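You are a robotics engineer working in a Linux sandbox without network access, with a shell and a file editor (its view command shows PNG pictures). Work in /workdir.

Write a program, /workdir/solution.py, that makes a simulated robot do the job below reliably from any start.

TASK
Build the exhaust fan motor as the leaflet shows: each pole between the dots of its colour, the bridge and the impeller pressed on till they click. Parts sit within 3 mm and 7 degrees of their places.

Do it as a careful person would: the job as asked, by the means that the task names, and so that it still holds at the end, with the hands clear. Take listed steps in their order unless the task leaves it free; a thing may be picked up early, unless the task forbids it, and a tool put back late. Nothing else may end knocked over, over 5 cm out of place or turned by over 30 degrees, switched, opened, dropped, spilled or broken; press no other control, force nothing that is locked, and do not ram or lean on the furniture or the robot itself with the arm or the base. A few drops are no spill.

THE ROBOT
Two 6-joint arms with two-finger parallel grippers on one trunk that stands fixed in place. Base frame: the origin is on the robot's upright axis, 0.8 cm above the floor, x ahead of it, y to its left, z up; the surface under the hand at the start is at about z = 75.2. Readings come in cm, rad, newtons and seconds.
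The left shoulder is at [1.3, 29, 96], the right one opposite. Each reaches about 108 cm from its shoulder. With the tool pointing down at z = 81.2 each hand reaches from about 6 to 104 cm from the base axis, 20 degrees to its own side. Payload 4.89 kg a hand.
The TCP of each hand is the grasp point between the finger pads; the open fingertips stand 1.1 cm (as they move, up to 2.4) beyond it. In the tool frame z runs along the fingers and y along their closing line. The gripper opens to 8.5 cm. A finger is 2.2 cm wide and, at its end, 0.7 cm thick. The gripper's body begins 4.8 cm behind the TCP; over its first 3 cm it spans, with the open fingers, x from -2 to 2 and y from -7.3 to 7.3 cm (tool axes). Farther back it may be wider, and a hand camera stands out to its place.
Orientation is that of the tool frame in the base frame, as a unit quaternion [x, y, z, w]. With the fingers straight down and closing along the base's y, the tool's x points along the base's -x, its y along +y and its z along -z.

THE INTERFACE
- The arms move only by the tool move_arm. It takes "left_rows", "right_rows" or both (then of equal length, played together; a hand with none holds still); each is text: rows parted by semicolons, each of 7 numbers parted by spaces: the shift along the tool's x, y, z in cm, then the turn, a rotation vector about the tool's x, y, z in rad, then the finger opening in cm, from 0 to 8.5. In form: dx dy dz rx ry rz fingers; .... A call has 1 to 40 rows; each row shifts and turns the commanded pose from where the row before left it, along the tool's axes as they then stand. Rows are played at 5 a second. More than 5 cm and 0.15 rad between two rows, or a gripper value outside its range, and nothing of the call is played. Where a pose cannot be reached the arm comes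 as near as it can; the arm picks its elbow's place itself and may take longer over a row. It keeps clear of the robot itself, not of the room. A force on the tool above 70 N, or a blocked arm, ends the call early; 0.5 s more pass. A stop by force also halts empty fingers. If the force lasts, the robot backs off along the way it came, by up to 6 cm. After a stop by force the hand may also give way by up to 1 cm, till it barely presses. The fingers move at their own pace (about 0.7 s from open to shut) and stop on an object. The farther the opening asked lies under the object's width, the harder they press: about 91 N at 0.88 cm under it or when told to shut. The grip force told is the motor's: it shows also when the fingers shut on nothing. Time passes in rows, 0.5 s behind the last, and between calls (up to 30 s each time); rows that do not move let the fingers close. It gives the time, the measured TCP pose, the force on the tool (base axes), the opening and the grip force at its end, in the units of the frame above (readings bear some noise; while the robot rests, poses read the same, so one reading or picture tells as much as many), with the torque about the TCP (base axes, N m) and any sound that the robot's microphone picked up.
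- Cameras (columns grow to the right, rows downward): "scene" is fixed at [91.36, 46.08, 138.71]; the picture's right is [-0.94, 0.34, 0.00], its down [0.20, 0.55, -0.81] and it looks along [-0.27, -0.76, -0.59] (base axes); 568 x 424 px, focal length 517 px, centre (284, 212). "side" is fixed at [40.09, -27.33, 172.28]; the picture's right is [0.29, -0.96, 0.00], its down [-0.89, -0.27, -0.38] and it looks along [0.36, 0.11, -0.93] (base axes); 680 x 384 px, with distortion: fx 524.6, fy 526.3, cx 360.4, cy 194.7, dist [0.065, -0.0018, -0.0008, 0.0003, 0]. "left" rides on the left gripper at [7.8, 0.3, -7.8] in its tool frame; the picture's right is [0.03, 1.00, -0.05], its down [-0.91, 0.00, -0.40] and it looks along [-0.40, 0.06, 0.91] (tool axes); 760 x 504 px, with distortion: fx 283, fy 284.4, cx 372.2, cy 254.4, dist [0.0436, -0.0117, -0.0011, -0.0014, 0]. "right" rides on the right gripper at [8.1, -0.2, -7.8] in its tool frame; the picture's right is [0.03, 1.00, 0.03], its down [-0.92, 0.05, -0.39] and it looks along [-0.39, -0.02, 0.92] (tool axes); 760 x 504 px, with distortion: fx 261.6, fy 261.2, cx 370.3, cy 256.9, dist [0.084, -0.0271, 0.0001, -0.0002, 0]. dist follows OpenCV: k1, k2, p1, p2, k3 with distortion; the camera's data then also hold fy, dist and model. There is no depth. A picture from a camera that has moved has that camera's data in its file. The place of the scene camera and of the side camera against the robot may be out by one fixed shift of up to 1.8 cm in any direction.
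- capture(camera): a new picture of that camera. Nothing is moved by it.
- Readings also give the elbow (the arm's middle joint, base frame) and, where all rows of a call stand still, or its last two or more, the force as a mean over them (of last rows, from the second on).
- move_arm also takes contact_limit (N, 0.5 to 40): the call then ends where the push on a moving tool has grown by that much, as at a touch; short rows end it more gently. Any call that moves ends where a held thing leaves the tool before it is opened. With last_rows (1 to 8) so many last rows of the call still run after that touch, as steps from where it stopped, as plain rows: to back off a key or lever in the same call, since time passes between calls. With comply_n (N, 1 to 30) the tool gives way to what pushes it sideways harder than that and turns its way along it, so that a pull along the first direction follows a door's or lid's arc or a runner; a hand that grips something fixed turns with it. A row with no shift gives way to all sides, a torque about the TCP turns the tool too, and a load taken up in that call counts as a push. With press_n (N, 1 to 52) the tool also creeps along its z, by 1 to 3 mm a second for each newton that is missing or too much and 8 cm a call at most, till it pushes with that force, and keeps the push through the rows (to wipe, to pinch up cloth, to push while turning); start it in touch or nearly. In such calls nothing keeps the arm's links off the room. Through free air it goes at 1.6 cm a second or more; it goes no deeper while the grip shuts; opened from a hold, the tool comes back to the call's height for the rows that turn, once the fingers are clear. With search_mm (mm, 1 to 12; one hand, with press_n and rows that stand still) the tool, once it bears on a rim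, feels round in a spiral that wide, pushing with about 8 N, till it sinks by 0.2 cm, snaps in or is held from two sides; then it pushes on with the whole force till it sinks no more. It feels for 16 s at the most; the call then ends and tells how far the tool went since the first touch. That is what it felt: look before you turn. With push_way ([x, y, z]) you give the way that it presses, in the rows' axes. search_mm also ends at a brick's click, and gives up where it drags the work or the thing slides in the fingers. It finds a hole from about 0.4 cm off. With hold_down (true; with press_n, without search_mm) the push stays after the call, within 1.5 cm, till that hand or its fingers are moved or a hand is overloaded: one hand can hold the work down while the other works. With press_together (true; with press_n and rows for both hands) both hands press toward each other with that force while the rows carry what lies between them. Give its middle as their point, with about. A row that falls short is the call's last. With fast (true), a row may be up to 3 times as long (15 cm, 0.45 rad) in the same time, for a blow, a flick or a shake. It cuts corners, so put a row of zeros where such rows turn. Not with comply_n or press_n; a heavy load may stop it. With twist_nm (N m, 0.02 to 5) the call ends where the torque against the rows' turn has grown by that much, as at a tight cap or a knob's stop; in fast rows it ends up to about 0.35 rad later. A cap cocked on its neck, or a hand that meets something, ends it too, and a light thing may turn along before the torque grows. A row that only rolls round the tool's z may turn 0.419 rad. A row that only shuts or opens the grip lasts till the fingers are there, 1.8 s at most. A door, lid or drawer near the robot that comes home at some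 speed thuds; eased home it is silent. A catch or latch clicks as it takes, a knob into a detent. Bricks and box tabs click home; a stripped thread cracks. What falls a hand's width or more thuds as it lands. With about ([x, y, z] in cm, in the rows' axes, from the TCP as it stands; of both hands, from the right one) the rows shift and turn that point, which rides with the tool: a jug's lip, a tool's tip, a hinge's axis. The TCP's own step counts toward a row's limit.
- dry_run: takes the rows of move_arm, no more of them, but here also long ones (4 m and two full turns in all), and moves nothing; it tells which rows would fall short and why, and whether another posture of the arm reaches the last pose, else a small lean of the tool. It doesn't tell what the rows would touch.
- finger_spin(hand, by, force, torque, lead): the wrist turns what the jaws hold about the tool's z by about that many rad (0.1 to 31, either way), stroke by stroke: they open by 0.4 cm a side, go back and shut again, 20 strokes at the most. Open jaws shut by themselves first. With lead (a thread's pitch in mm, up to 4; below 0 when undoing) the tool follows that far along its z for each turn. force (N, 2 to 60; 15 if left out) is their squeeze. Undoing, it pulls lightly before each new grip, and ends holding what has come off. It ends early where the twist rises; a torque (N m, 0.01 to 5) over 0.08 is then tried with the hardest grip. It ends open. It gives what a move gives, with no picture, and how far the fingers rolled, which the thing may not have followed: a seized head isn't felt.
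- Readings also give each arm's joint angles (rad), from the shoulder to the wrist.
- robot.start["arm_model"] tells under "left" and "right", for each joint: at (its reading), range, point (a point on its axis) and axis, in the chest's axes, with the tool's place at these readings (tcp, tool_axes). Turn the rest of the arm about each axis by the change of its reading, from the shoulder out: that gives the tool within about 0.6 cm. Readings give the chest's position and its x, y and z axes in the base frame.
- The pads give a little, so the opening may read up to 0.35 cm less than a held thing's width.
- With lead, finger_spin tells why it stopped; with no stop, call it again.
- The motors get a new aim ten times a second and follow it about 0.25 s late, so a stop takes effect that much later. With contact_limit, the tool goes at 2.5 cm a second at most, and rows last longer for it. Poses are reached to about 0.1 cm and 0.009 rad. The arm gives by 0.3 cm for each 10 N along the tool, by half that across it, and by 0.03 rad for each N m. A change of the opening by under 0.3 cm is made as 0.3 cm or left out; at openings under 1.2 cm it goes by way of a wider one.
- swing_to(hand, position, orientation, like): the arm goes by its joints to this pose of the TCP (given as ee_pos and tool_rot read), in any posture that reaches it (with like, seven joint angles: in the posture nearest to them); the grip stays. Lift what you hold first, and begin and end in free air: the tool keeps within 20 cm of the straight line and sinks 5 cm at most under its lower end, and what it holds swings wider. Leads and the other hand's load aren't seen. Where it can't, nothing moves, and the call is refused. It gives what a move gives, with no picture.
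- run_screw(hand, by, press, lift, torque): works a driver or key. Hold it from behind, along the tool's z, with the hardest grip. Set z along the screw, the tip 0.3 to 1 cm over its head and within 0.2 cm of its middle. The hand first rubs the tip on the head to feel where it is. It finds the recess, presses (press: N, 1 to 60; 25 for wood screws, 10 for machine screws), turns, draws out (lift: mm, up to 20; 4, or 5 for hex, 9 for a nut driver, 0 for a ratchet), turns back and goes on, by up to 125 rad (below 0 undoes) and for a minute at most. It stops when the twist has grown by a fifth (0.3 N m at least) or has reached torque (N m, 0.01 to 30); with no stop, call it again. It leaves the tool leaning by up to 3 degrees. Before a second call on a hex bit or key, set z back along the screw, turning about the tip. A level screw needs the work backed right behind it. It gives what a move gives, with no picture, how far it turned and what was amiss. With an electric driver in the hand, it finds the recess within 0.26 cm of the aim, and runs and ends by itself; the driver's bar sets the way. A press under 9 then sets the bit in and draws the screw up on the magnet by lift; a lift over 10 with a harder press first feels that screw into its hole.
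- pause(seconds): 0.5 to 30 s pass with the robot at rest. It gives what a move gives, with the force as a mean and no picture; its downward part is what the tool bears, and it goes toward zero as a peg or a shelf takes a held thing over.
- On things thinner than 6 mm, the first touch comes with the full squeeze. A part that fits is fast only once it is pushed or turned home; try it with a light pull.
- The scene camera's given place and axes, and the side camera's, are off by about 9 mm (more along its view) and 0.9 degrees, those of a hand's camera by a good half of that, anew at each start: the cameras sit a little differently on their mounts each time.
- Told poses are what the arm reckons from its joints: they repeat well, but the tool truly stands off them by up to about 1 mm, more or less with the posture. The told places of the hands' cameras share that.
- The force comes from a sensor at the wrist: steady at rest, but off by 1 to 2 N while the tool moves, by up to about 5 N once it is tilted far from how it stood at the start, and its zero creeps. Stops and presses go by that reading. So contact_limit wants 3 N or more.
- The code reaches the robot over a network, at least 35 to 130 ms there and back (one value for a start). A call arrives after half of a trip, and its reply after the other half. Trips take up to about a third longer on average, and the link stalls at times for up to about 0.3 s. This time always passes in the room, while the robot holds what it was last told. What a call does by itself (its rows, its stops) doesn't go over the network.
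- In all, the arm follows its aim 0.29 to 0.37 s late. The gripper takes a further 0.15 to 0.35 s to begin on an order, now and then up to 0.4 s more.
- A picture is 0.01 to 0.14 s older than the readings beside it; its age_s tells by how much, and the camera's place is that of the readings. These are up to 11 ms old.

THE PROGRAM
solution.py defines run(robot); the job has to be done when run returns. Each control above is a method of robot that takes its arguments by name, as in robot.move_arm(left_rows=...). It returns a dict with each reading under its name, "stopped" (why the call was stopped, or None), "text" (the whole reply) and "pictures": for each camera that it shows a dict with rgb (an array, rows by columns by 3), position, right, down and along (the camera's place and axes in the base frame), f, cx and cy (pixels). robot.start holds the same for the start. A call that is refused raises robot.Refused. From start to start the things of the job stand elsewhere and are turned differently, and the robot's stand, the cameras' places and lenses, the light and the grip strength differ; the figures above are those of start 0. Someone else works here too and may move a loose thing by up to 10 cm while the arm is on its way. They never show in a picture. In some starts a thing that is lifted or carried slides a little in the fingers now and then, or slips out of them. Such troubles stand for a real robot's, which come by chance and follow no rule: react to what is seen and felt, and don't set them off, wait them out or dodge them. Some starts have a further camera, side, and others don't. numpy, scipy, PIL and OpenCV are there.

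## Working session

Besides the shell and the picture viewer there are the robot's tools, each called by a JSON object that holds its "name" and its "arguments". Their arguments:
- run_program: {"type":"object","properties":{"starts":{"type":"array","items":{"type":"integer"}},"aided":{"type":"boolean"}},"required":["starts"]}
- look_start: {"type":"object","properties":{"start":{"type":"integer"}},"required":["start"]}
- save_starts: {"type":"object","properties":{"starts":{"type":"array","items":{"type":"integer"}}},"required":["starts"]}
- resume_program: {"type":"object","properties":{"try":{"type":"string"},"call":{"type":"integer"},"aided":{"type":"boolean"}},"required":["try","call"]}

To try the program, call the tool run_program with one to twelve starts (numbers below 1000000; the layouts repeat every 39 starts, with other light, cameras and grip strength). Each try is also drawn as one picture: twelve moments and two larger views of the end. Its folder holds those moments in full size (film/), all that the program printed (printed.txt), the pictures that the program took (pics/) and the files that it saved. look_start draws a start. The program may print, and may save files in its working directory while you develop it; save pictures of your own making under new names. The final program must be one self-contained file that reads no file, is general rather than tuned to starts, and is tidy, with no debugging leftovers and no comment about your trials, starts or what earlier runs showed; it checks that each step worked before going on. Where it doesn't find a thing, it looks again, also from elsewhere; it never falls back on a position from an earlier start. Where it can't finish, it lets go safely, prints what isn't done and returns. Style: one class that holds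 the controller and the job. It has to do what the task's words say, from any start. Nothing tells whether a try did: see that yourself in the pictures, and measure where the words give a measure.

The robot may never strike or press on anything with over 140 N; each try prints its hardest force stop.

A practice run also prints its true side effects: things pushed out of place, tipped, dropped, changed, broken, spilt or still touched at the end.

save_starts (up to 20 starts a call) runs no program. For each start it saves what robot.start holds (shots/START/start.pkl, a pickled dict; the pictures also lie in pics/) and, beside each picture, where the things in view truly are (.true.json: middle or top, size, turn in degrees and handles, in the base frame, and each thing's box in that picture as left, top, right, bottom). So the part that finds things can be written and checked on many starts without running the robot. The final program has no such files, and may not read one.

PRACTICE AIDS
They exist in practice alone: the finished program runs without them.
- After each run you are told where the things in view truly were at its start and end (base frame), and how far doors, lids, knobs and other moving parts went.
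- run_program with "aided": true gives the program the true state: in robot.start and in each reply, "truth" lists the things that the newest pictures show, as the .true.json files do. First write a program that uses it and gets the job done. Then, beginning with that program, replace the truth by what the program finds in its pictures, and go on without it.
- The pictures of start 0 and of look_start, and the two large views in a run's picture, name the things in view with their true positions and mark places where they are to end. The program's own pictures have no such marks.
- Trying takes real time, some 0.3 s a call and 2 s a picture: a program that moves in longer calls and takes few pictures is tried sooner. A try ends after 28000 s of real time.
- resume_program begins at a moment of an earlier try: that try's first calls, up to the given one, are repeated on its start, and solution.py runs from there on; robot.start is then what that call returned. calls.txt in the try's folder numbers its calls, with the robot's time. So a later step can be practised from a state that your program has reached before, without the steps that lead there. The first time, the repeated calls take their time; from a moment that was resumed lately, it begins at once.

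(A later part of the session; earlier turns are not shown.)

View /workdir/pics/m.png

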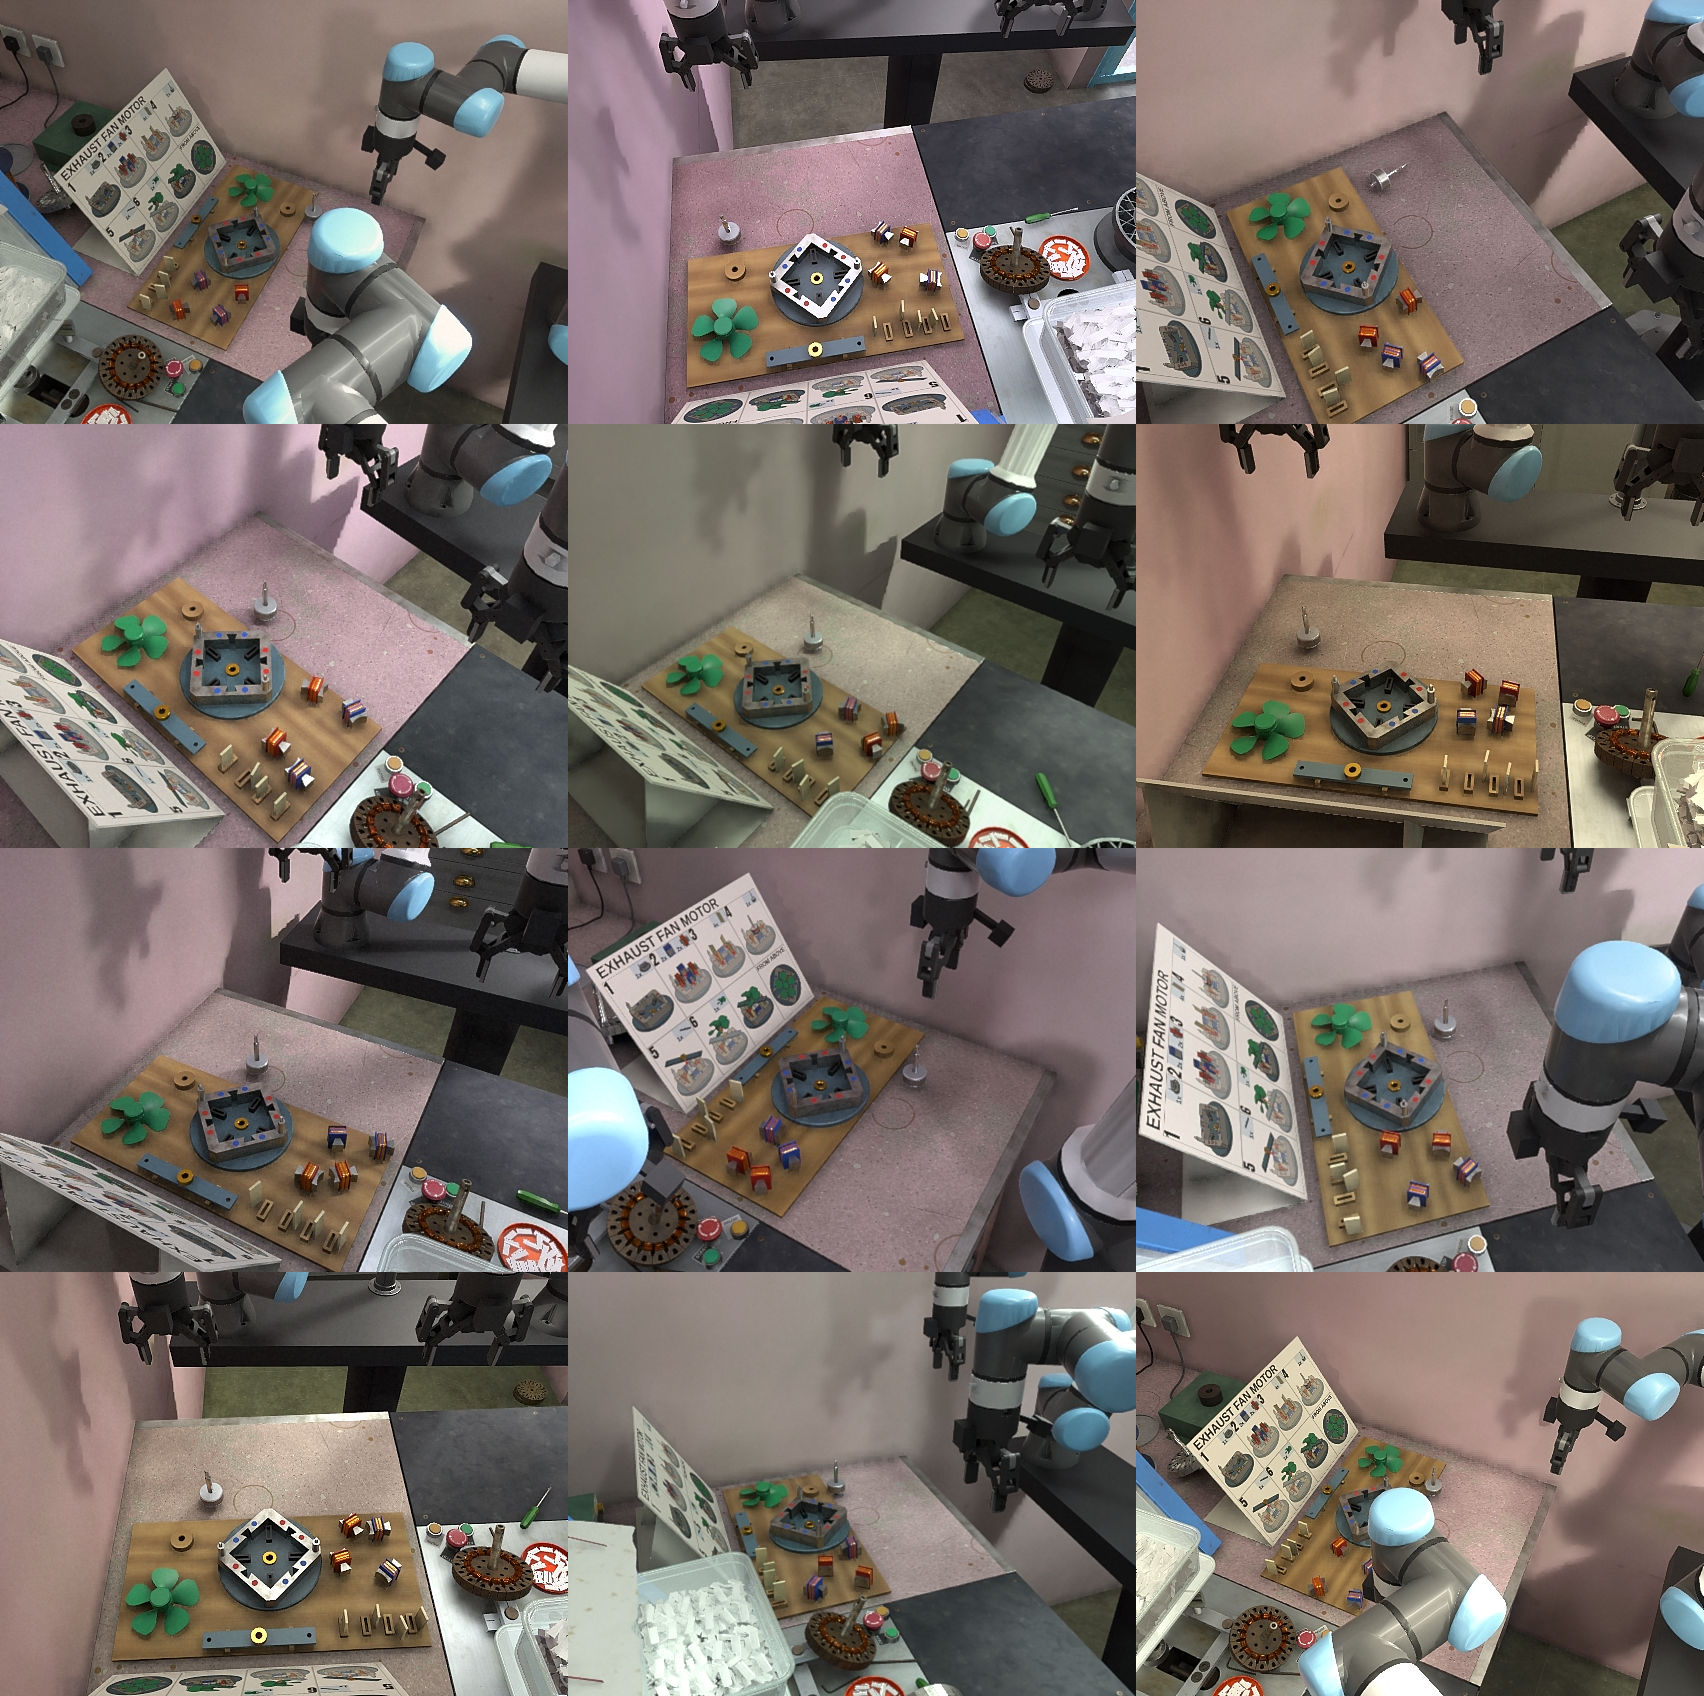

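```bash
cd /workdir; cat > summ.py <<'E'
import json,glob,pickle,numpy as np
def truth(s):
    T={}
    for f in glob.glob(f'shots/{s}/pics/*.true.json'):
        for t in json.load(open(f))['things']:
            T[(t['name'],tuple(t.get('centre',t.get('top'))))]=t
    return list(T.values())
if __name__=='__main__':
  for s in range(40):
    T=truth(s)
    o=f'{s:2d} '
    for n in ['motor frame','bearing bridge','cage rotor','green impeller']:
        for t in T:
            if t['name']==n: o+=f"{n.split()[1][:3]} {t['centre']} {t['size'][0] if n!='cage rotor' else t['size'][2]} y{t['yaw']:.0f} t{t['tilt']} | "
    o+=str([t['tilt'] for t in T if 'pole' in t['name'] or 'separ' in t['name']])
    print(o)
E
python3 summ.py
```

```text
 0 bri [89.7, -23.5, 77.7] 17.9 y-85 t0 | rot [65.5, -38.8, 80.1] 9.9 y86 t0 | imp [83.8, -40.1, 77.6] 11.9 y-175 t0 | [0, 0, 0, 0, 0, 0, 0, 0]
 1 fra [81.3, -31.8, 81.0] 18.0 y-91 t0 | bri [94.8, -34.0, 78.8] 17.6 y-91 t0 | rot [69.7, -48.2, 81.1] 9.7 y29 t0 | imp [87.5, -49.7, 78.7] 11.7 y179 t0 | [0, 0, 0, 0, 0, 0, 0, 0]
 2 fra [83.9, -31.3, 80.4] 18.0 y-83 t0 | bri [97.6, -31.7, 78.2] 17.6 y-83 t0 | rot [72.8, -48.9, 80.6] 9.8 y130 t0 | imp [92.4, -48.3, 78.1] 11.7 y-173 t0 | [0, 0, 0, 0, 0, 0, 0, 0]
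 3 bri [94.2, -27.8, 78.3] 17.1 y-84 t0 | rot [66.1, -44.9, 78.0] 9.5 y-74 t90 | imp [88.8, -43.7, 78.2] 11.3 y-174 t0 | [0, 0, 0, 0, 0, 0, 0, 0]
 4 bri [84.0, -35.9, 78.3] 18.0 y-84 t0 | rot [56.3, -42.6, 80.7] 10.0 y-149 t0 | imp [78.6, -52.7, 78.2] 11.9 y-174 t0 | [0, 0, 0, 0, 0, 0, 0, 0]
 5 bri [93.8, -43.6, 78.4] 17.4 y-89 t0 | rot [64.6, -46.5, 80.7] 9.6 y-114 t0 | imp [87.0, -59.2, 78.3] 11.5 y-179 t0 | [0, 0, 0, 0, 0, 0, 0, 0]
 6 bri [78.4, -45.9, 77.9] 16.4 y-88 t0 | rot [51.3, -61.3, 80.1] 9.1 y90 t0 | imp [72.2, -60.8, 77.8] 10.9 y-178 t0 | [0, 0, 0, 0, 0, 0, 0, 0]
 7 bri [87.3, -38.4, 78.0] 18.0 y-92 t0 | rot [58.3, -40.5, 80.4] 10.0 y-169 t0 | imp [79.4, -54.3, 77.9] 11.9 y178 t0 | [0, 0, 0, 0, 0, 0, 0, 0]
 8 bri [76.4, -50.6, 77.6] 18.1 y-92 t0 | rot [48.1, -59.0, 80.0] 10.0 y-17 t0 | imp [68.5, -66.6, 77.5] 12.0 y178 t0 | [0, 0, 0, 0, 0, 0, 0, 0]
 9 bri [83.0, -28.5, 79.5] 17.8 y-85 t0 | rot [57.0, -40.4, 81.9] 9.9 y95 t0 | imp [77.2, -45.0, 79.4] 11.8 y-175 t0 | [0, 0, 0, 0, 0, 0, 0, 0]
10 bri [87.6, -30.9, 79.3] 18.0 y-87 t0 | rot [59.9, -41.0, 81.7] 10.0 y56 t0 | imp [81.2, -47.3, 79.2] 11.9 y-177 t0 | [0, 0, 0, 0, 0, 0, 0, 0]
11 bri [89.8, -29.7, 78.8] 18.0 y-86 t0 | rot [65.5, -44.1, 81.3] 10.0 y-74 t0 | imp [83.6, -46.3, 78.7] 11.9 y-176 t0 | [0, 0, 0, 0, 0, 0, 0, 0]
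12 bri [95.5, -34.6, 78.8] 17.0 y-88 t0 | rot [73.2, -47.3, 81.1] 9.4 y32 t0 | imp [89.2, -50.2, 78.7] 11.3 y-178 t0 | [0, 0, 0, 0, 0, 0, 0, 0]
13 bri [81.9, -37.8, 79.2] 18.3 y-88 t0 | rot [54.1, -43.6, 81.6] 10.1 y-54 t0 | imp [75.0, -54.5, 79.1] 12.1 y-178 t0 | [0, 0, 0, 0, 0, 0, 0, 0]
14 bri [86.1, -44.4, 77.7] 16.9 y-95 t0 | rot [58.0, -53.0, 80.0] 9.4 y83 t0 | imp [78.0, -58.9, 77.6] 11.2 y175 t0 | [0, 0, 0, 0, 0, 0, 0, 0]
15 bri [89.0, -29.6, 77.7] 17.9 y-89 t0 | rot [61.5, -33.3, 80.1] 9.9 y50 t0 | imp [82.1, -45.8, 77.6] 11.9 y-179 t0 | [0, 0, 0, 0, 0, 0, 0, 0]
16 bri [83.5, -40.0, 78.8] 17.7 y-95 t0 | rot [53.7, -50.7, 81.2] 9.8 y125 t0 | imp [75.0, -55.2, 78.7] 11.7 y175 t0 | [0, 0, 0, 0, 0, 0, 0, 0]
17 bri [90.3, -44.6, 78.0] 18.0 y-92 t0 | rot [61.9, -52.3, 80.4] 10.0 y39 t0 | imp [82.4, -60.5, 77.9] 11.9 y178 t0 | [0, 0, 0, 0, 0, 0, 0, 0]
18 bri [87.6, -36.5, 78.8] 17.2 y-86 t0 | rot [62.1, -51.1, 81.1] 9.5 y124 t0 | imp [81.9, -52.5, 78.7] 11.4 y-176 t0 | [0, 0, 0, 0, 0, 0, 0, 0]
19 bri [94.7, -39.4, 78.0] 18.0 y-85 t0 | rot [65.9, -49.5, 80.4] 10.0 y-115 t0 | imp [88.7, -56.0, 77.9] 11.9 y-175 t0 | [0, 0, 0, 0, 0, 0, 0, 0]
20 fra [63.1, -44.2, 81.5] 18.4 y-93 t0 | bri [76.9, -47.0, 79.3] 18.0 y-93 t0 | rot [50.1, -57.8, 81.7] 10.0 y42 t0 | imp [68.7, -62.7, 79.2] 11.9 y177 t0 | [0, 0, 0, 0, 0, 0, 0, 0]
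21 bri [82.9, -37.7, 78.1] 16.7 y-86 t0 | rot [56.0, -50.6, 80.4] 9.2 y-78 t0 | imp [77.2, -53.1, 78.0] 11.0 y-176 t0 | [0, 0, 0, 0, 0, 0, 0, 0]
22 bri [81.7, -34.0, 79.2] 18.0 y-86 t0 | rot [52.2, -38.4, 81.6] 10.0 y5 t0 | imp [75.7, -50.7, 79.1] 11.9 y-176 t0 | [0, 0, 0, 0, 0, 0, 0, 0]
23 bri [86.7, -43.1, 77.8] 18.2 y-95 t0 | rot [56.1, -50.1, 77.4] 10.1 y60 t90 | imp [78.0, -58.7, 77.7] 12.0 y175 t0 | [0, 0, 0, 0, 0, 0, 0, 0]
24 bri [81.0, -34.6, 78.5] 17.3 y-85 t0 | rot [64.1, -49.5, 81.8] 9.6 y-175 t0 | imp [75.4, -50.8, 78.4] 11.5 y-175 t0 | [0, 0, 0, 0, 0, 0, 0, 0]
25 fra [62.6, -33.9, 79.9] 18.5 y-92 t0 | bri [76.5, -36.5, 77.7] 18.1 y-92 t0 | rot [49.3, -47.9, 80.1] 10.0 y142 t0 | imp [68.6, -52.4, 77.6] 12.0 y178 t0 | [0, 0, 0, 0, 0, 0, 0, 0]
26 bri [90.5, -39.4, 78.7] 18.2 y-85 t0 | rot [67.3, -54.3, 81.2] 10.1 y-70 t0 | imp [84.7, -56.3, 78.6] 12.1 y-175 t0 | [0, 0, 0, 0, 0, 0, 0, 0]
27 bri [81.7, -33.9, 78.4] 18.2 y-91 t0 | rot [53.8, -44.4, 80.8] 10.1 y73 t0 | imp [74.0, -50.0, 78.3] 12.0 y179 t0 | [0, 0, 0, 0, 0, 0, 0, 0]
28 bri [78.7, -38.7, 78.5] 18.1 y-94 t0 | rot [51.3, -50.6, 81.0] 10.0 y109 t0 | imp [70.3, -54.3, 78.4] 12.0 y176 t0 | [0, 0, 0, 0, 0, 0, 0, 0]
29 bri [83.1, -50.3, 78.4] 18.1 y-92 t0 | rot [54.8, -50.0, 80.8] 10.1 y169 t0 | imp [75.2, -66.2, 78.3] 12.0 y178 t0 | [0, 0, 0, 0, 0, 0, 0, 0]
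30 bri [94.1, -40.4, 79.1] 18.3 y-88 t0 | rot [67.5, -55.7, 81.6] 10.1 y-47 t0 | imp [87.4, -57.2, 79.0] 12.1 y-178 t0 | [0, 0, 0, 0, 0, 0, 0, 0]
31 bri [77.4, -37.9, 78.2] 18.1 y-89 t0 | rot [47.2, -51.3, 77.9] 10.0 y92 t90 | imp [70.5, -54.3, 78.1] 12.0 y-179 t0 | [0, 0, 0, 0, 0, 0, 0, 0]
32 bri [85.0, -36.4, 78.2] 18.0 y-93 t0 | rot [57.4, -39.3, 80.6] 10.0 y105 t0 | imp [77.0, -52.2, 78.1] 11.9 y177 t0 | [0, 0, 0, 0, 0, 0, 0, 0]
33 bri [75.7, -42.2, 78.8] 18.0 y-97 t0 | rot [49.9, -53.2, 81.3] 10.0 y6 t0 | imp [66.6, -57.4, 78.7] 11.9 y173 t0 | [0, 0, 0, 0, 0, 0, 0, 0]
34 fra [76.3, -37.4, 81.1] 17.2 y-83 t0 | bri [89.4, -37.8, 79.0] 16.8 y-83 t0 | rot [73.5, -52.6, 82.2] 9.3 y-173 t0 | imp [84.5, -53.5, 78.9] 11.1 y-173 t0 | [0, 0, 0, 0, 0, 0, 0, 0]
35 fra [67.9, -33.9, 81.0] 18.4 y-85 t0 | bri [81.9, -34.8, 78.7] 18.0 y-85 t0 | rot [60.1, -49.6, 82.1] 10.0 y-179 t0 | imp [76.1, -51.5, 78.6] 11.9 y-175 t0 | [0, 0, 0, 0, 0, 0, 0, 0]
36 bri [91.9, -43.8, 77.8] 16.4 y-93 t0 | rot [63.1, -45.6, 80.0] 9.1 y-109 t0 | imp [84.6, -58.2, 77.7] 10.8 y177 t0 | [0, 0, 0, 0, 0, 0, 0, 0]
37 bri [94.6, -32.0, 79.0] 16.8 y-85 t0 | rot [67.8, -39.0, 81.3] 9.3 y22 t0 | imp [89.0, -47.5, 78.9] 11.1 y-175 t0 | [0, 0, 0, 0, 0, 0, 0, 0]
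38 bri [89.1, -35.8, 78.7] 18.0 y-86 t0 | rot [71.3, -50.9, 82.1] 10.0 y-176 t0 | imp [83.0, -52.4, 78.6] 11.9 y-176 t0 | [0, 0, 0, 0, 0, 0, 0, 0]
39 bri [89.7, -23.5, 77.7] 17.9 y-85 t0 | rot [65.5, -38.8, 80.1] 9.9 y86 t0 | imp [83.8, -40.1, 77.6] 11.9 y-175 t0 | [0, 0, 0, 0, 0, 0, 0, 0]
```

```bash
cd /workdir; mkdir -p dev; cat > dev/base.py <<'E'
import numpy as np, cv2, pickle, time
from scipy.spatial.transform import Rotation as Rot
DOWN=np.diag([-1.,1.,-1.])
def Rz(a): return Rot.from_rotvec([0,0,a]).as_matrix()
def Ry(a): return Rot.from_rotvec([0,a,0]).as_matrix()
def Rx(a): return Rot.from_rotvec([a,0,0]).as_matrix()
class A:
    def __init__(s,robot):
        s.r=robot; s.last=robot.start; s.g=s.last['right_grip_width']; s.n=0; s.shots=[]
        s.g=min(8.5,s.g)
    def pose(s,h='right'):
        return np.array(s.last[h+'_ee_pos']),Rot.from_quat(s.last[h+'_tool_rot']).as_matrix()
    def rows(s,p,R,g,step=4.,p0=None,R0=None):
        if p0 is None: p0,R0=s.pose()
        rv=Rot.from_matrix(R0.T@R).as_rotvec(); d=np.array(p)-p0
        n=max(1,int(np.ceil(max(np.linalg.norm(d)/step,np.linalg.norm(rv)/0.14))))
        out=[]; Rc=R0
        for i in range(n):
            out.append(np.r_[Rc.T@d/n,rv/n,g]); Rc=Rc@Rot.from_rotvec(rv/n).as_matrix()
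        return out
    def play(s,rows,**k):
        for i in range(0,len(rows),40):
            s.last=s.r.move_arm(right_rows=';'.join(' '.join(f'{v:.5f}' for v in r) for r in rows[i:i+40]),**k)
        return s.last
    def go(s,p,R=None,g=None,step=4.,still=1,**k):
        if R is None: R=s.pose()[1]
        if g is not None: s.g=g
        s.play(s.rows(p,R,s.g,step)+[np.r_[np.zeros(6),s.g]]*still,**k)
        p1,R1=s.pose()
        print('go',np.round(p,2),'err',np.round(p1-p,2),np.round(Rot.from_matrix(R1@R.T).as_rotvec(),4),s.last['stopped'],s.last['right_ft_force'],s.last['right_grip_width'],s.last['right_grip_force'],s.last['clock'])
        return s.last
    def shot(s,name,cam='right'):
        r=s.r.capture(camera=cam)
        d=dict(r['pictures'][cam]); d['truth']=r.get('truth'); d['tcp']=s.pose(); d['name']=name; d['g']=s.last['right_grip_width']
        s.shots.append(d); pickle.dump(s.shots,open('shots.pkl','wb'))
        return r
E
cat dev/base.py > solution.py; cat >> solution.py <<'E'
def run(robot):
    a=A(robot)
    print(robot.start.get('truth'))
    r=a.go([70,-25,105],Ry(-0.5)@DOWN); print(r['text']); print(r.keys(), r['pictures'].keys())
    r=a.shot('leaf'); print(r['text']); print(r.keys())
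    a.go([90,-25,103],Ry(-0.6)@DOWN); a.shot('leaf2')
    a.go([93,-15,97],Ry(-0.6)@DOWN); a.shot('leaf3')
    a.go([93,-32,97],Ry(-0.6)@DOWN); a.shot('leaf4')
    a.go([80,-23,102],Ry(0.2)@DOWN); a.shot('over')
    a.go([79,-23,89],Ry(0.4)@DOWN); a.shot('frame')
    a.go([76,-23,88],DOWN); a.shot('frame2')
    a.go([73,-4,88],DOWN)
    a.go([75,-4,84],Ry(0.3)@DOWN); a.shot('poles')
    a.go([70,-4,83],DOWN); a.shot('poles2')
    a.go([70,-4,86],DOWN)
    a.go([87,-4,85],DOWN); a.shot('seps')
    a.go([89,-23,89],DOWN)
    a.go([89,-23,83],DOWN); a.shot('bridge')
    a.go([89,-23,89],DOWN)
    a.go([86,-40,89],DOWN)
    a.go([86,-40,83],DOWN); a.shot('imp')
    a.go([86,-40,89],DOWN)
    a.go([68,-39,88],DOWN); a.shot('rotor')
    a.go([58,-39,88],DOWN)
    a.go([58,-39,82],Ry(-0.5)@DOWN); a.shot('rotor2')
    a.go([62,-23,84],Ry(-0.5)@DOWN); a.shot('frame3')
    a.go([62,-5,80],Ry(-0.5)@DOWN); a.shot('poles3')
    a.go([55,-25,100],DOWN)
E
```

```text
(no output)
```

{"name": "run_program", "arguments": {"starts": [0], "aided": true}}

```text
start 0: the program ran to its end; ended at 43 s after 40 calls; force stops 0; side effects: none; picture: runs/003_start0/film.png
truly, at the start (base frame, cm): red wound pole middle [75.9, -1.5, 78.1], turned 144.0 degrees; fibre separator middle [87.6, 3.3, 78.6], turned -177.0 degrees; blue wound pole middle [70.1, -7.0, 78.1], turned 46.0 degrees; fibre separator middle [86.7, -1.6, 78.6], turned -176.0 degrees; red wound pole middle [78.1, -7.1, 78.1], turned -122.0 degrees; fibre separator middle [84.9, -5.5, 78.6], turned -165.0 degrees; blue wound pole middle [67.3, -1.2, 78.1], turned 143.0 degrees; fibre separator middle [84.9, -11.4, 78.6], turned 171.0 degrees; cage rotor middle [65.5, -38.8, 80.1], turned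 86.0 degrees; bearing bridge middle [89.7, -23.5, 77.7], turned -85.0 degrees; green impeller middle [83.8, -40.1, 77.6], turned -175.0 degrees; right emergency stop head middle [70.6, 10.8, 77.6], turned to -0.0 degrees (shut 0.0, open 45.0); right pause button middle [67.9, 7.6, 76.2], slid to -0.0 (shut 0.0, open 0.4); right start button middle [67.8, 13.4, 76.2], slid to -0.0 (shut 0.0, open 0.4); right emergency stop middle [70.6, 10.8, 77.1], slid to -0.0 (shut 0.0, open 0.5); small green screwdriver middle [65.0, 25.0, 81.4], turned -37.0 degrees
truly, at the end (base frame, cm): red wound pole middle [78.9, -0.8, 78.1], turned 140.0 degrees; fibre separator middle [87.6, 3.3, 78.6], turned -177.0 degrees; blue wound pole middle [70.1, -7.0, 78.1], turned 46.0 degrees; fibre separator middle [86.7, -1.6, 78.6], turned -176.0 degrees; red wound pole middle [78.1, -7.1, 78.1], turned -122.0 degrees; fibre separator middle [84.9, -5.5, 78.6], turned -165.0 degrees; blue wound pole middle [67.3, -1.2, 78.1], turned 143.0 degrees; fibre separator middle [84.9, -11.4, 78.6], turned 171.0 degrees; cage rotor middle [65.5, -38.8, 80.1], turned 86.0 degrees; bearing bridge middle [89.7, -23.5, 77.7], turned -85.0 degrees; green impeller middle [83.8, -40.1, 77.6], turned -175.0 degrees; right emergency stop head middle [70.6, 10.8, 77.6], turned to -0.0 degrees (shut 0.0, open 45.0); right pause button middle [67.9, 7.6, 76.2], slid to -0.0 (shut 0.0, open 0.4); right start button middle [67.8, 13.4, 76.2], slid to -0.0 (shut 0.0, open 0.4); right emergency stop middle [70.6, 10.8, 77.1], slid to -0.0 (shut 0.0, open 0.5); small green screwdriver middle [65.0, 25.0, 81.4], turned -37.0 degrees
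truly, parts that move: right emergency stop head turns from 0 (shut) to 45 (open) degrees: -0 at the start, -0 to -0 on the way, -0 at the end; right pause button slides from 0 (shut) to 4 (open) mm: -0 at the start, -0 to -0 on the way, -0 at the end; right start button slides from 0 (shut) to 4 (open) mm: -0 at the start, -0 to -0 on the way, -0 at the end; right emergency stop slides from 0 (shut) to 5 (open) mm: -0 at the start, -0 to -0 on the way, -0 at the end
r [ 0.02  0.03 -0.04] [-0.002  -0.0013  0.0004] None [-1.3, 1.1, -0.2] 8.53 0.1 12.8
go [ 76 -23  88] err [ 0.07 -0.04  0.05] [0.004 0.004 0.   ] None [0.1, -0.1, 0.7] 8.53 0.1 14.6
go [73 -4 88] err [ 0.    0.08 -0.04] [-0.002 -0.004  0.002] None [-0.2, 0.4, 0.8] 8.53 0.0 16.6
go [75 -4 84] err [ 0.   -0.12  0.03] [ 0.0014  0.001  -0.0043] None [-0.7, 1.0, 0.6] 8.53 0.1 18.2
go [70 -4 83] err [0.02 0.05 0.01] [ 0.    -0.002  0.002] None [-0.2, -0.3, 0.3] 8.53 0.1 19.9
go [70 -4 86] err [-0.01 -0.05 -0.04] [0.    0.    0.002] None [0.0, 1.0, -0.2] 8.53 0.1 21.3
go [87 -4 85] err [ 0.01 -0.01 -0.07] [-0.002  0.002  0.002] None [-0.7, 0.1, 0.0] 8.53 0.0 23.2
go [ 89 -23  89] err [-0.14  0.03  0.06] [ 0.     0.    -0.006] None [-0.5, 0.3, 0.2] 8.53 0.1 25.3
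go [ 89 -23  83] err [ 0.   -0.04 -0.07] [-0.002 -0.002  0.004] None [-0.4, 0.4, 0.1] 8.53 0.1 26.7
go [ 89 -23  89] err [ 0.01 -0.04  0.07] [ 0.002  0.006 -0.006] None [-0.3, 0.3, -0.4] 8.53 0.2 28.2
go [ 86 -40  89] err [ 1.2   6.6  -0.03] [ 0.    -0.004  0.004] stopped in row 5 (right hand): the arm was blocked (forearm on something outside); the commanded pose is now the measured one [-0.1, 1.0, -0.1] 8.53 0.0 29.8
go [ 86 -40  83] err [0.95 7.58 5.55] [-0.004 -0.006  0.01 ] stopped in row 3 (right hand): the arm was blocked (forearm on something outside); the commanded pose is now the measured one [-0.5, 0.4, 0.5] 8.53 0.0 31.6
go [ 86 -40  89] err [ 0.76  6.49 -0.35] [-0.004 -0.006  0.016] stopped in row 3 (right hand): the arm was blocked (forearm on something outside); the commanded pose is now the measured one [-0.4, 0.5, 0.4] 8.53 0.1 32.8
go [ 68 -39  88] err [17.77  5.32  0.55] [-0.004 -0.008  0.018] stopped in row 2 (right hand): the arm was blocked; the commanded pose is now the measured one [0.1, 0.8, 0.3] 8.53 0.0 33.8
go [ 58 -39  88] err [25.99  5.12  0.44] [-0.004 -0.008  0.018] stopped in row 3 (right hand): the arm was blocked; the commanded pose is now the measured one [-0.8, 1.3, -0.3] 8.53 0.1 34.9
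go [ 58 -39  82] err [25.22  5.05  6.24] [-0.007   0.48    0.0191] stopped in row 2 (right hand): the arm was blocked; the commanded pose is now the measured one [0.4, 0.2, -0.3] 8.53 0.1 35.9
go [ 62 -23  84] err [-0.03 -0.03 -0.02] [-0.0024  0.0008  0.0014] None [-0.1, -0.7, 0.7] 8.53 0.1 38.4
go [62 -5 80] err [0.06 0.1  0.08] [0.0019 0.0028 0.0005] None [-0.5, -1.5, 0.5] 8.53 0.0 40.5
go [ 55 -25 100] err [-0.12 -0.04 -0.13] [ 0.004 -0.006  0.002] None [-0.4, 0.5, -0.3] 8.53 0.1 43.2
```

```bash
cd /workdir; ls runs/003_start0 runs/003_start0/*/; head -c 7000 runs/003_start0/printed.txt | tail -c 4500; cat runs/003_start0/calls.txt | cut -c1-150 | head -20
```

```text
runs/003_start0:
calls.txt
film
film.png
pics
printed.txt
shots.pkl
solution.py

runs/003_start0/film/:
00_0s.png
01_7s.png
02_7s.png
03_13s.png
04_18s.png
05_23s.png
06_23s.png
07_30s.png
08_35s.png
09_41s.png
10_41s.png
11_43s.png

runs/003_start0/pics/:
000_left.json
000_left.png
000_right.json
000_right.png
000_scene.json
000_scene.png
000_side.json
000_side.png
002_right.json
002_right.png
004_right.json
004_right.png
007_right.json
007_right.png
009_right.json
009_right.png
011_right.json
011_right.png
014_right.json
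014_right.png
016_right.json
016_right.png
020_right.json
020_right.png
022_right.json
022_right.png
025_right.json
025_right.png
029_right.json
029_right.png
034_right.json
034_right.png
037_right.json
037_right.png
041_right.json
041_right.png
043_right.json
043_right.png
046_right.json
046_right.png
, 0.0, -1.0], 'now': -0.0, 'shut_open': [0.0, 0.5]}, {'name': 'small green screwdriver', 'centre': [65.0, 25.0, 81.4], 'size': [12.5, 1.5, 1.5], 'yaw': -37.0, 'tilt': 90, 'foot_top_z': [75.2, 87.7]}]
go [ 70 -25 105] err [-0.01 -0.02 -0.05] [-0.0034  0.0052 -0.0029] None [-0.5, -1.0, 0.6] 8.53 0.0 2.4
clock: 2.4
left_ee_pos: [55.11, 10.07, 102.69]
left_tool_rot: [0.0, 1.0, 0.0, 0.0]
left_ft_force: [-0.1, -0.3, 0.2]
left_moment: [0.04, -0.02, -0.01]
left_grip_width: 8.53
left_grip_force: 0.0
left_joint angles: [0.346, 0.22, 0.0, 1.623, 1.845, 1.571, 0.346]
left_elbow: [14.5, 38.21, 137.5]
right_ee_pos: [69.99, -25.02, 104.95]
right_tool_rot: [0.001, 0.97, -0.002, 0.245]
right_ft_force: [-0.5, -1.0, 0.6]
right_moment: [0.14, -0.04, 0.06]
right_grip_width: 8.53
right_grip_force: 0.0
right_joint angles: [0.07, 0.213, 0.0, 1.778, 2.484, 1.607, 0.063]
right_elbow: [14.9, -40.73, 137.49]
right joints allow a turn about the tool's z of: [2.967, -2.967]
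chest position: [-0.0, 0.01, 96.0]
chest axes: [[1.0, 0.0001, 0.0], [-0.0001, 1.0, 0.0], [0.0, 0.0, 1.0]]
dict_keys(['stopped', 'text', 'clock', 'left_ee_pos', 'left_tool_rot', 'left_ft_force', 'left_moment', 'left_grip_width', 'left_grip_force', 'left_joint angles', 'left_elbow', 'right_ee_pos', 'right_tool_rot', 'right_ft_force', 'right_moment', 'right_grip_width', 'right_grip_force', 'right_joint angles', 'right_elbow', "right joints allow a turn about the tool's z of", 'chest position', 'chest axes', 'truth', 'pictures']) dict_keys([])
taken
dict_keys(['stopped', 'text', 'taken', 'truth', 'pictures'])
go [ 90 -25 103] err [0.03 0.05 0.09] [ 0.0044 -0.003  -0.0007] None [-0.7, -1.1, 1.2] 8.53 0.0 4.7
go [ 93 -15  97] err [-0.02 -0.03 -0.08] [-0.0025 -0.0011  0.0013] None [-0.1, -2.0, 0.3] 8.53 0.0 6.6
go [ 93 -32  97] err [ 0.04 -0.02  0.06] [-0.0025 -0.003   0.0013] None [-0.3, -1.2, 1.3] 8.53 0.0 8.7
go [ 80 -23 102] err [-0.04 -0.01  0.05] [ 0.002   0.0023 -0.0002] None [-0.7, 1.1, 0.2] 8.53 0.0 11.0
go [ 79 -23  89] err [ 0.02  0.03 -0.04] [-0.002  -0.0013  0.0004] None [-1.3, 1.1, -0.2] 8.53 0.1 12.8
go [ 76 -23  88] err [ 0.07 -0.04  0.05] [0.004 0.004 0.   ] None [0.1, -0.1, 0.7] 8.53 0.1 14.6
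go [73 -4 88] err [ 0.    0.08 -0.04] [-0.002 -0.004  0.002] None [-0.2, 0.4, 0.8] 8.53 0.0 16.6
go [75 -4 84] err [ 0.   -0.12  0.03] [ 0.0014  0.001  -0.0043] None [-0.7, 1.0, 0.6] 8.53 0.1 18.2
go [70 -4 83] err [0.02 0.05 0.01] [ 0.    -0.002  0.002] None [-0.2, -0.3, 0.3] 8.53 0.1 19.9
go [70 -4 86] err [-0.01 -0.05 -0.04] [0.    0.    0.002] None [0.0, 1.0, -0.2] 8.53 0.1 21.3
go [87 -4 85] err [ 0.01 -0.01 -0.07] [-0.002  0.002  0.002] None [-0.7, 0.1, 0.0] 8.53 0.0 23.2
go [ 89 -23  89] err [-0.14  0.03  0.06] [ 0.     0.    -0.006] None [-0.5, 0.3, 0.2] 8.53 0.1 25.3
go [ 89 -23  83] err [ 0.   -0.04 -0.07] [-0.002 -0.002  0.004] None [-0.4, 0.4, 0.1] 8.53 0.1 26.7
go [ 89 -23  89] err [ 0.01 -0.04  0.07] [ 0.002  0.006 -0.006] None [-0.3, 0.3, -0.4] 8.53 0.2 28.2
go [ 86 -40  89] err [ 1.2   6.6  -0.03] [ 0.    -0.004  0.004] stopped in row 5 (right hand): the arm was blocked (forearm on something outside); the commanded pose is now the measured one [-0.1, 1.0, -0.1] 8.53 0.0 29.8
go [ 86 -40  83] err [0.95 7.58 5.55] [-0.004 -0.006  0.01 ] stopped in row 3 (right hand): the arm was blocked (forearm on something outside); the commanded pose is now the measured one [-0.5, 0.4, 0.5] 8.53 0.0 31.6
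go [ 86 -40  89] err [ 0.76  6.49 -0.35] [-0.004 -0.006  0.016] stopped in row 3 (right hand): the arm was blocked (forearm on something outside); the commanded pose is now the measured one [-0.4, 0.5, 0.4] 8.53 0.1 32.8
go [ 68 -39  88] err [17.77  5.32  0.55] [-0.004 -0.008  0.018] stopped in row 2 (right hand): the arm was blocked; the commanded pose is now the measured one [0.1, 0.8, 0.3] 8.53 0.0 33.8
go [ 58 -39  88] err [25.99  5.12  0.44] [-0.004 -0.008  0.018] stopped in row 3 (right hand): the arm was blocked; the commanded pose is now the measured one [-0.8, 1.3, -0.3] 8.53 0.1 34.9
go [ 58 -39  82] err [25.22  5.05  6.24] [-0.007   0.48    0.0191] stopped in row 2 (right hand): the arm was blocked; the commanded pose is now the measured one [0.4, 0.2, -0.3] 8.53 0.1 35.9
go [ 62 -23  84] err [-0.03 -0.03 -0.02] [-0.0024  0.0008  0.0014] None [-0.1, -0.7, 0.7] 8.53 0.1 38.4
go [62 -5 80] err [0.06 0.1  0.08] [0.0019 0.0028 0.0005] None [-0.5, -1.5, 0.5] 8.53 0.0 40.5
go [ 55 -25 100] err [-0.12 -0.04 -0.13] [ 0.004 -0.006  0.002] None [-0.4, 0.5, -0.3] 8.53 0.1 43.2
1 2.4 s move_arm
2 2.5 s capture
3 4.7 s move_arm
4 4.8 s capture
5 6.6 s move_arm
6 6.7 s capture
7 8.7 s move_arm
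8 8.8 s capture
9 11.0 s move_arm
10 11.1 s capture
11 12.8 s move_arm
12 13.0 s capture
13 14.6 s move_arm
14 14.7 s capture
15 16.6 s move_arm
16 18.2 s move_arm
17 18.3 s capture
18 19.9 s move_arm
19 20.0 s capture
20 21.3 s move_arm
```

View /workdir/runs/003_start0/film.png

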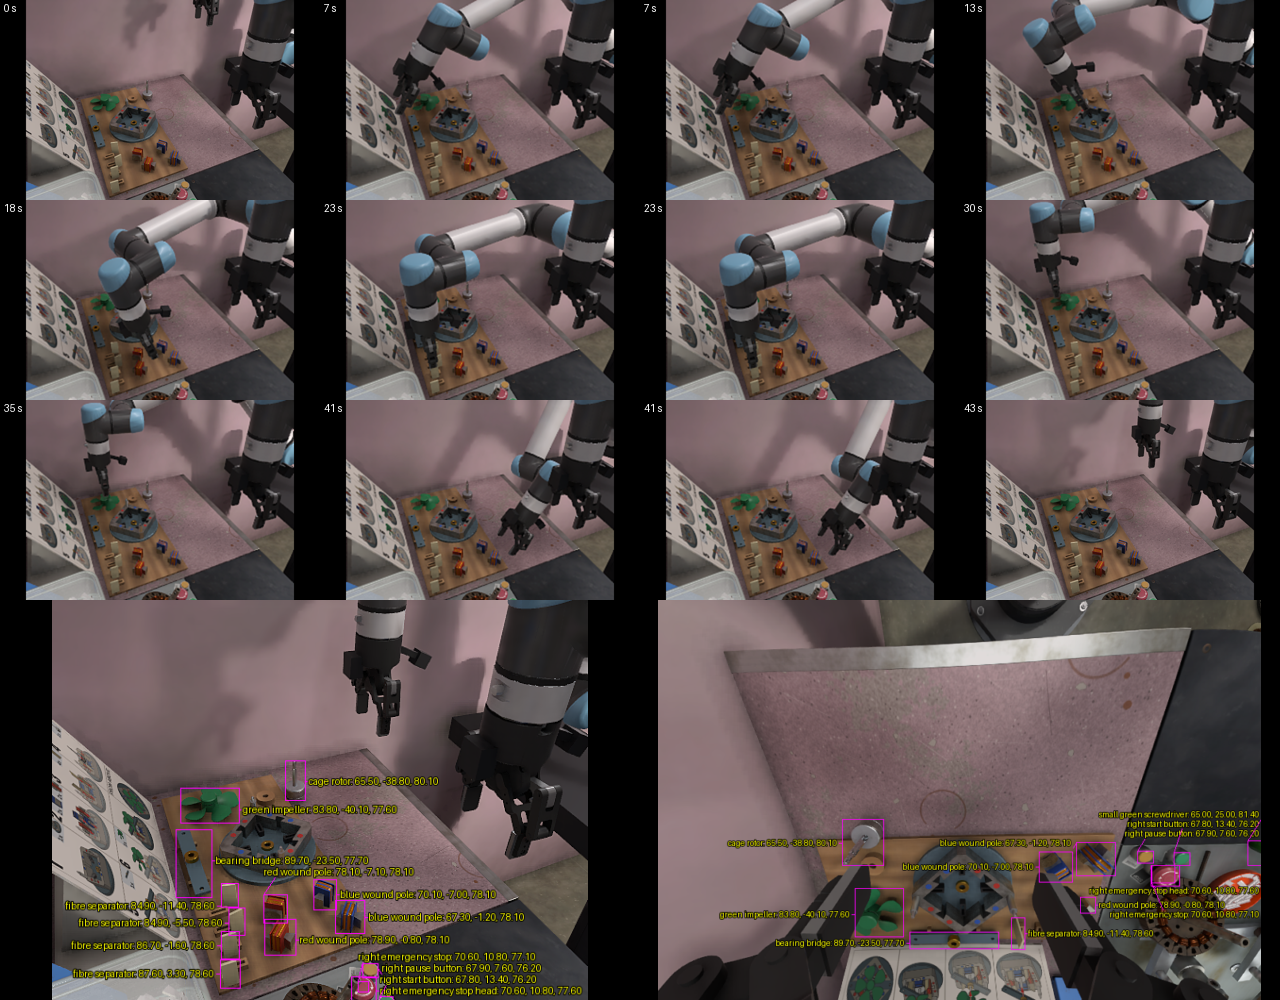

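```bash
cd /workdir; cat > dev/show.py <<'E'
import pickle,cv2,sys,numpy as np
def load(run): return pickle.load(open(f'/workdir/runs/{run}/shots.pkl','rb'))
if __name__=='__main__':
    S=load(sys.argv[1])
    for d in S:
        im=cv2.resize(d['rgb'][::-1,::-1,::-1],None,fx=2,fy=2,interpolation=cv2.INTER_CUBIC)
        cv2.imwrite(f'/workdir/pics/{d["name"]}.png',im)
E
python3 dev/show.py 003_start0; ls pics
```

```text
bridge.png
frame.png
frame2.png
frame3.png
imp.png
leaf.png
leaf2.png
leaf3.png
leaf4.png
m.png
over.png
poles.png
poles2.png
poles3.png
rotor.png
rotor2.png
seps.png
```

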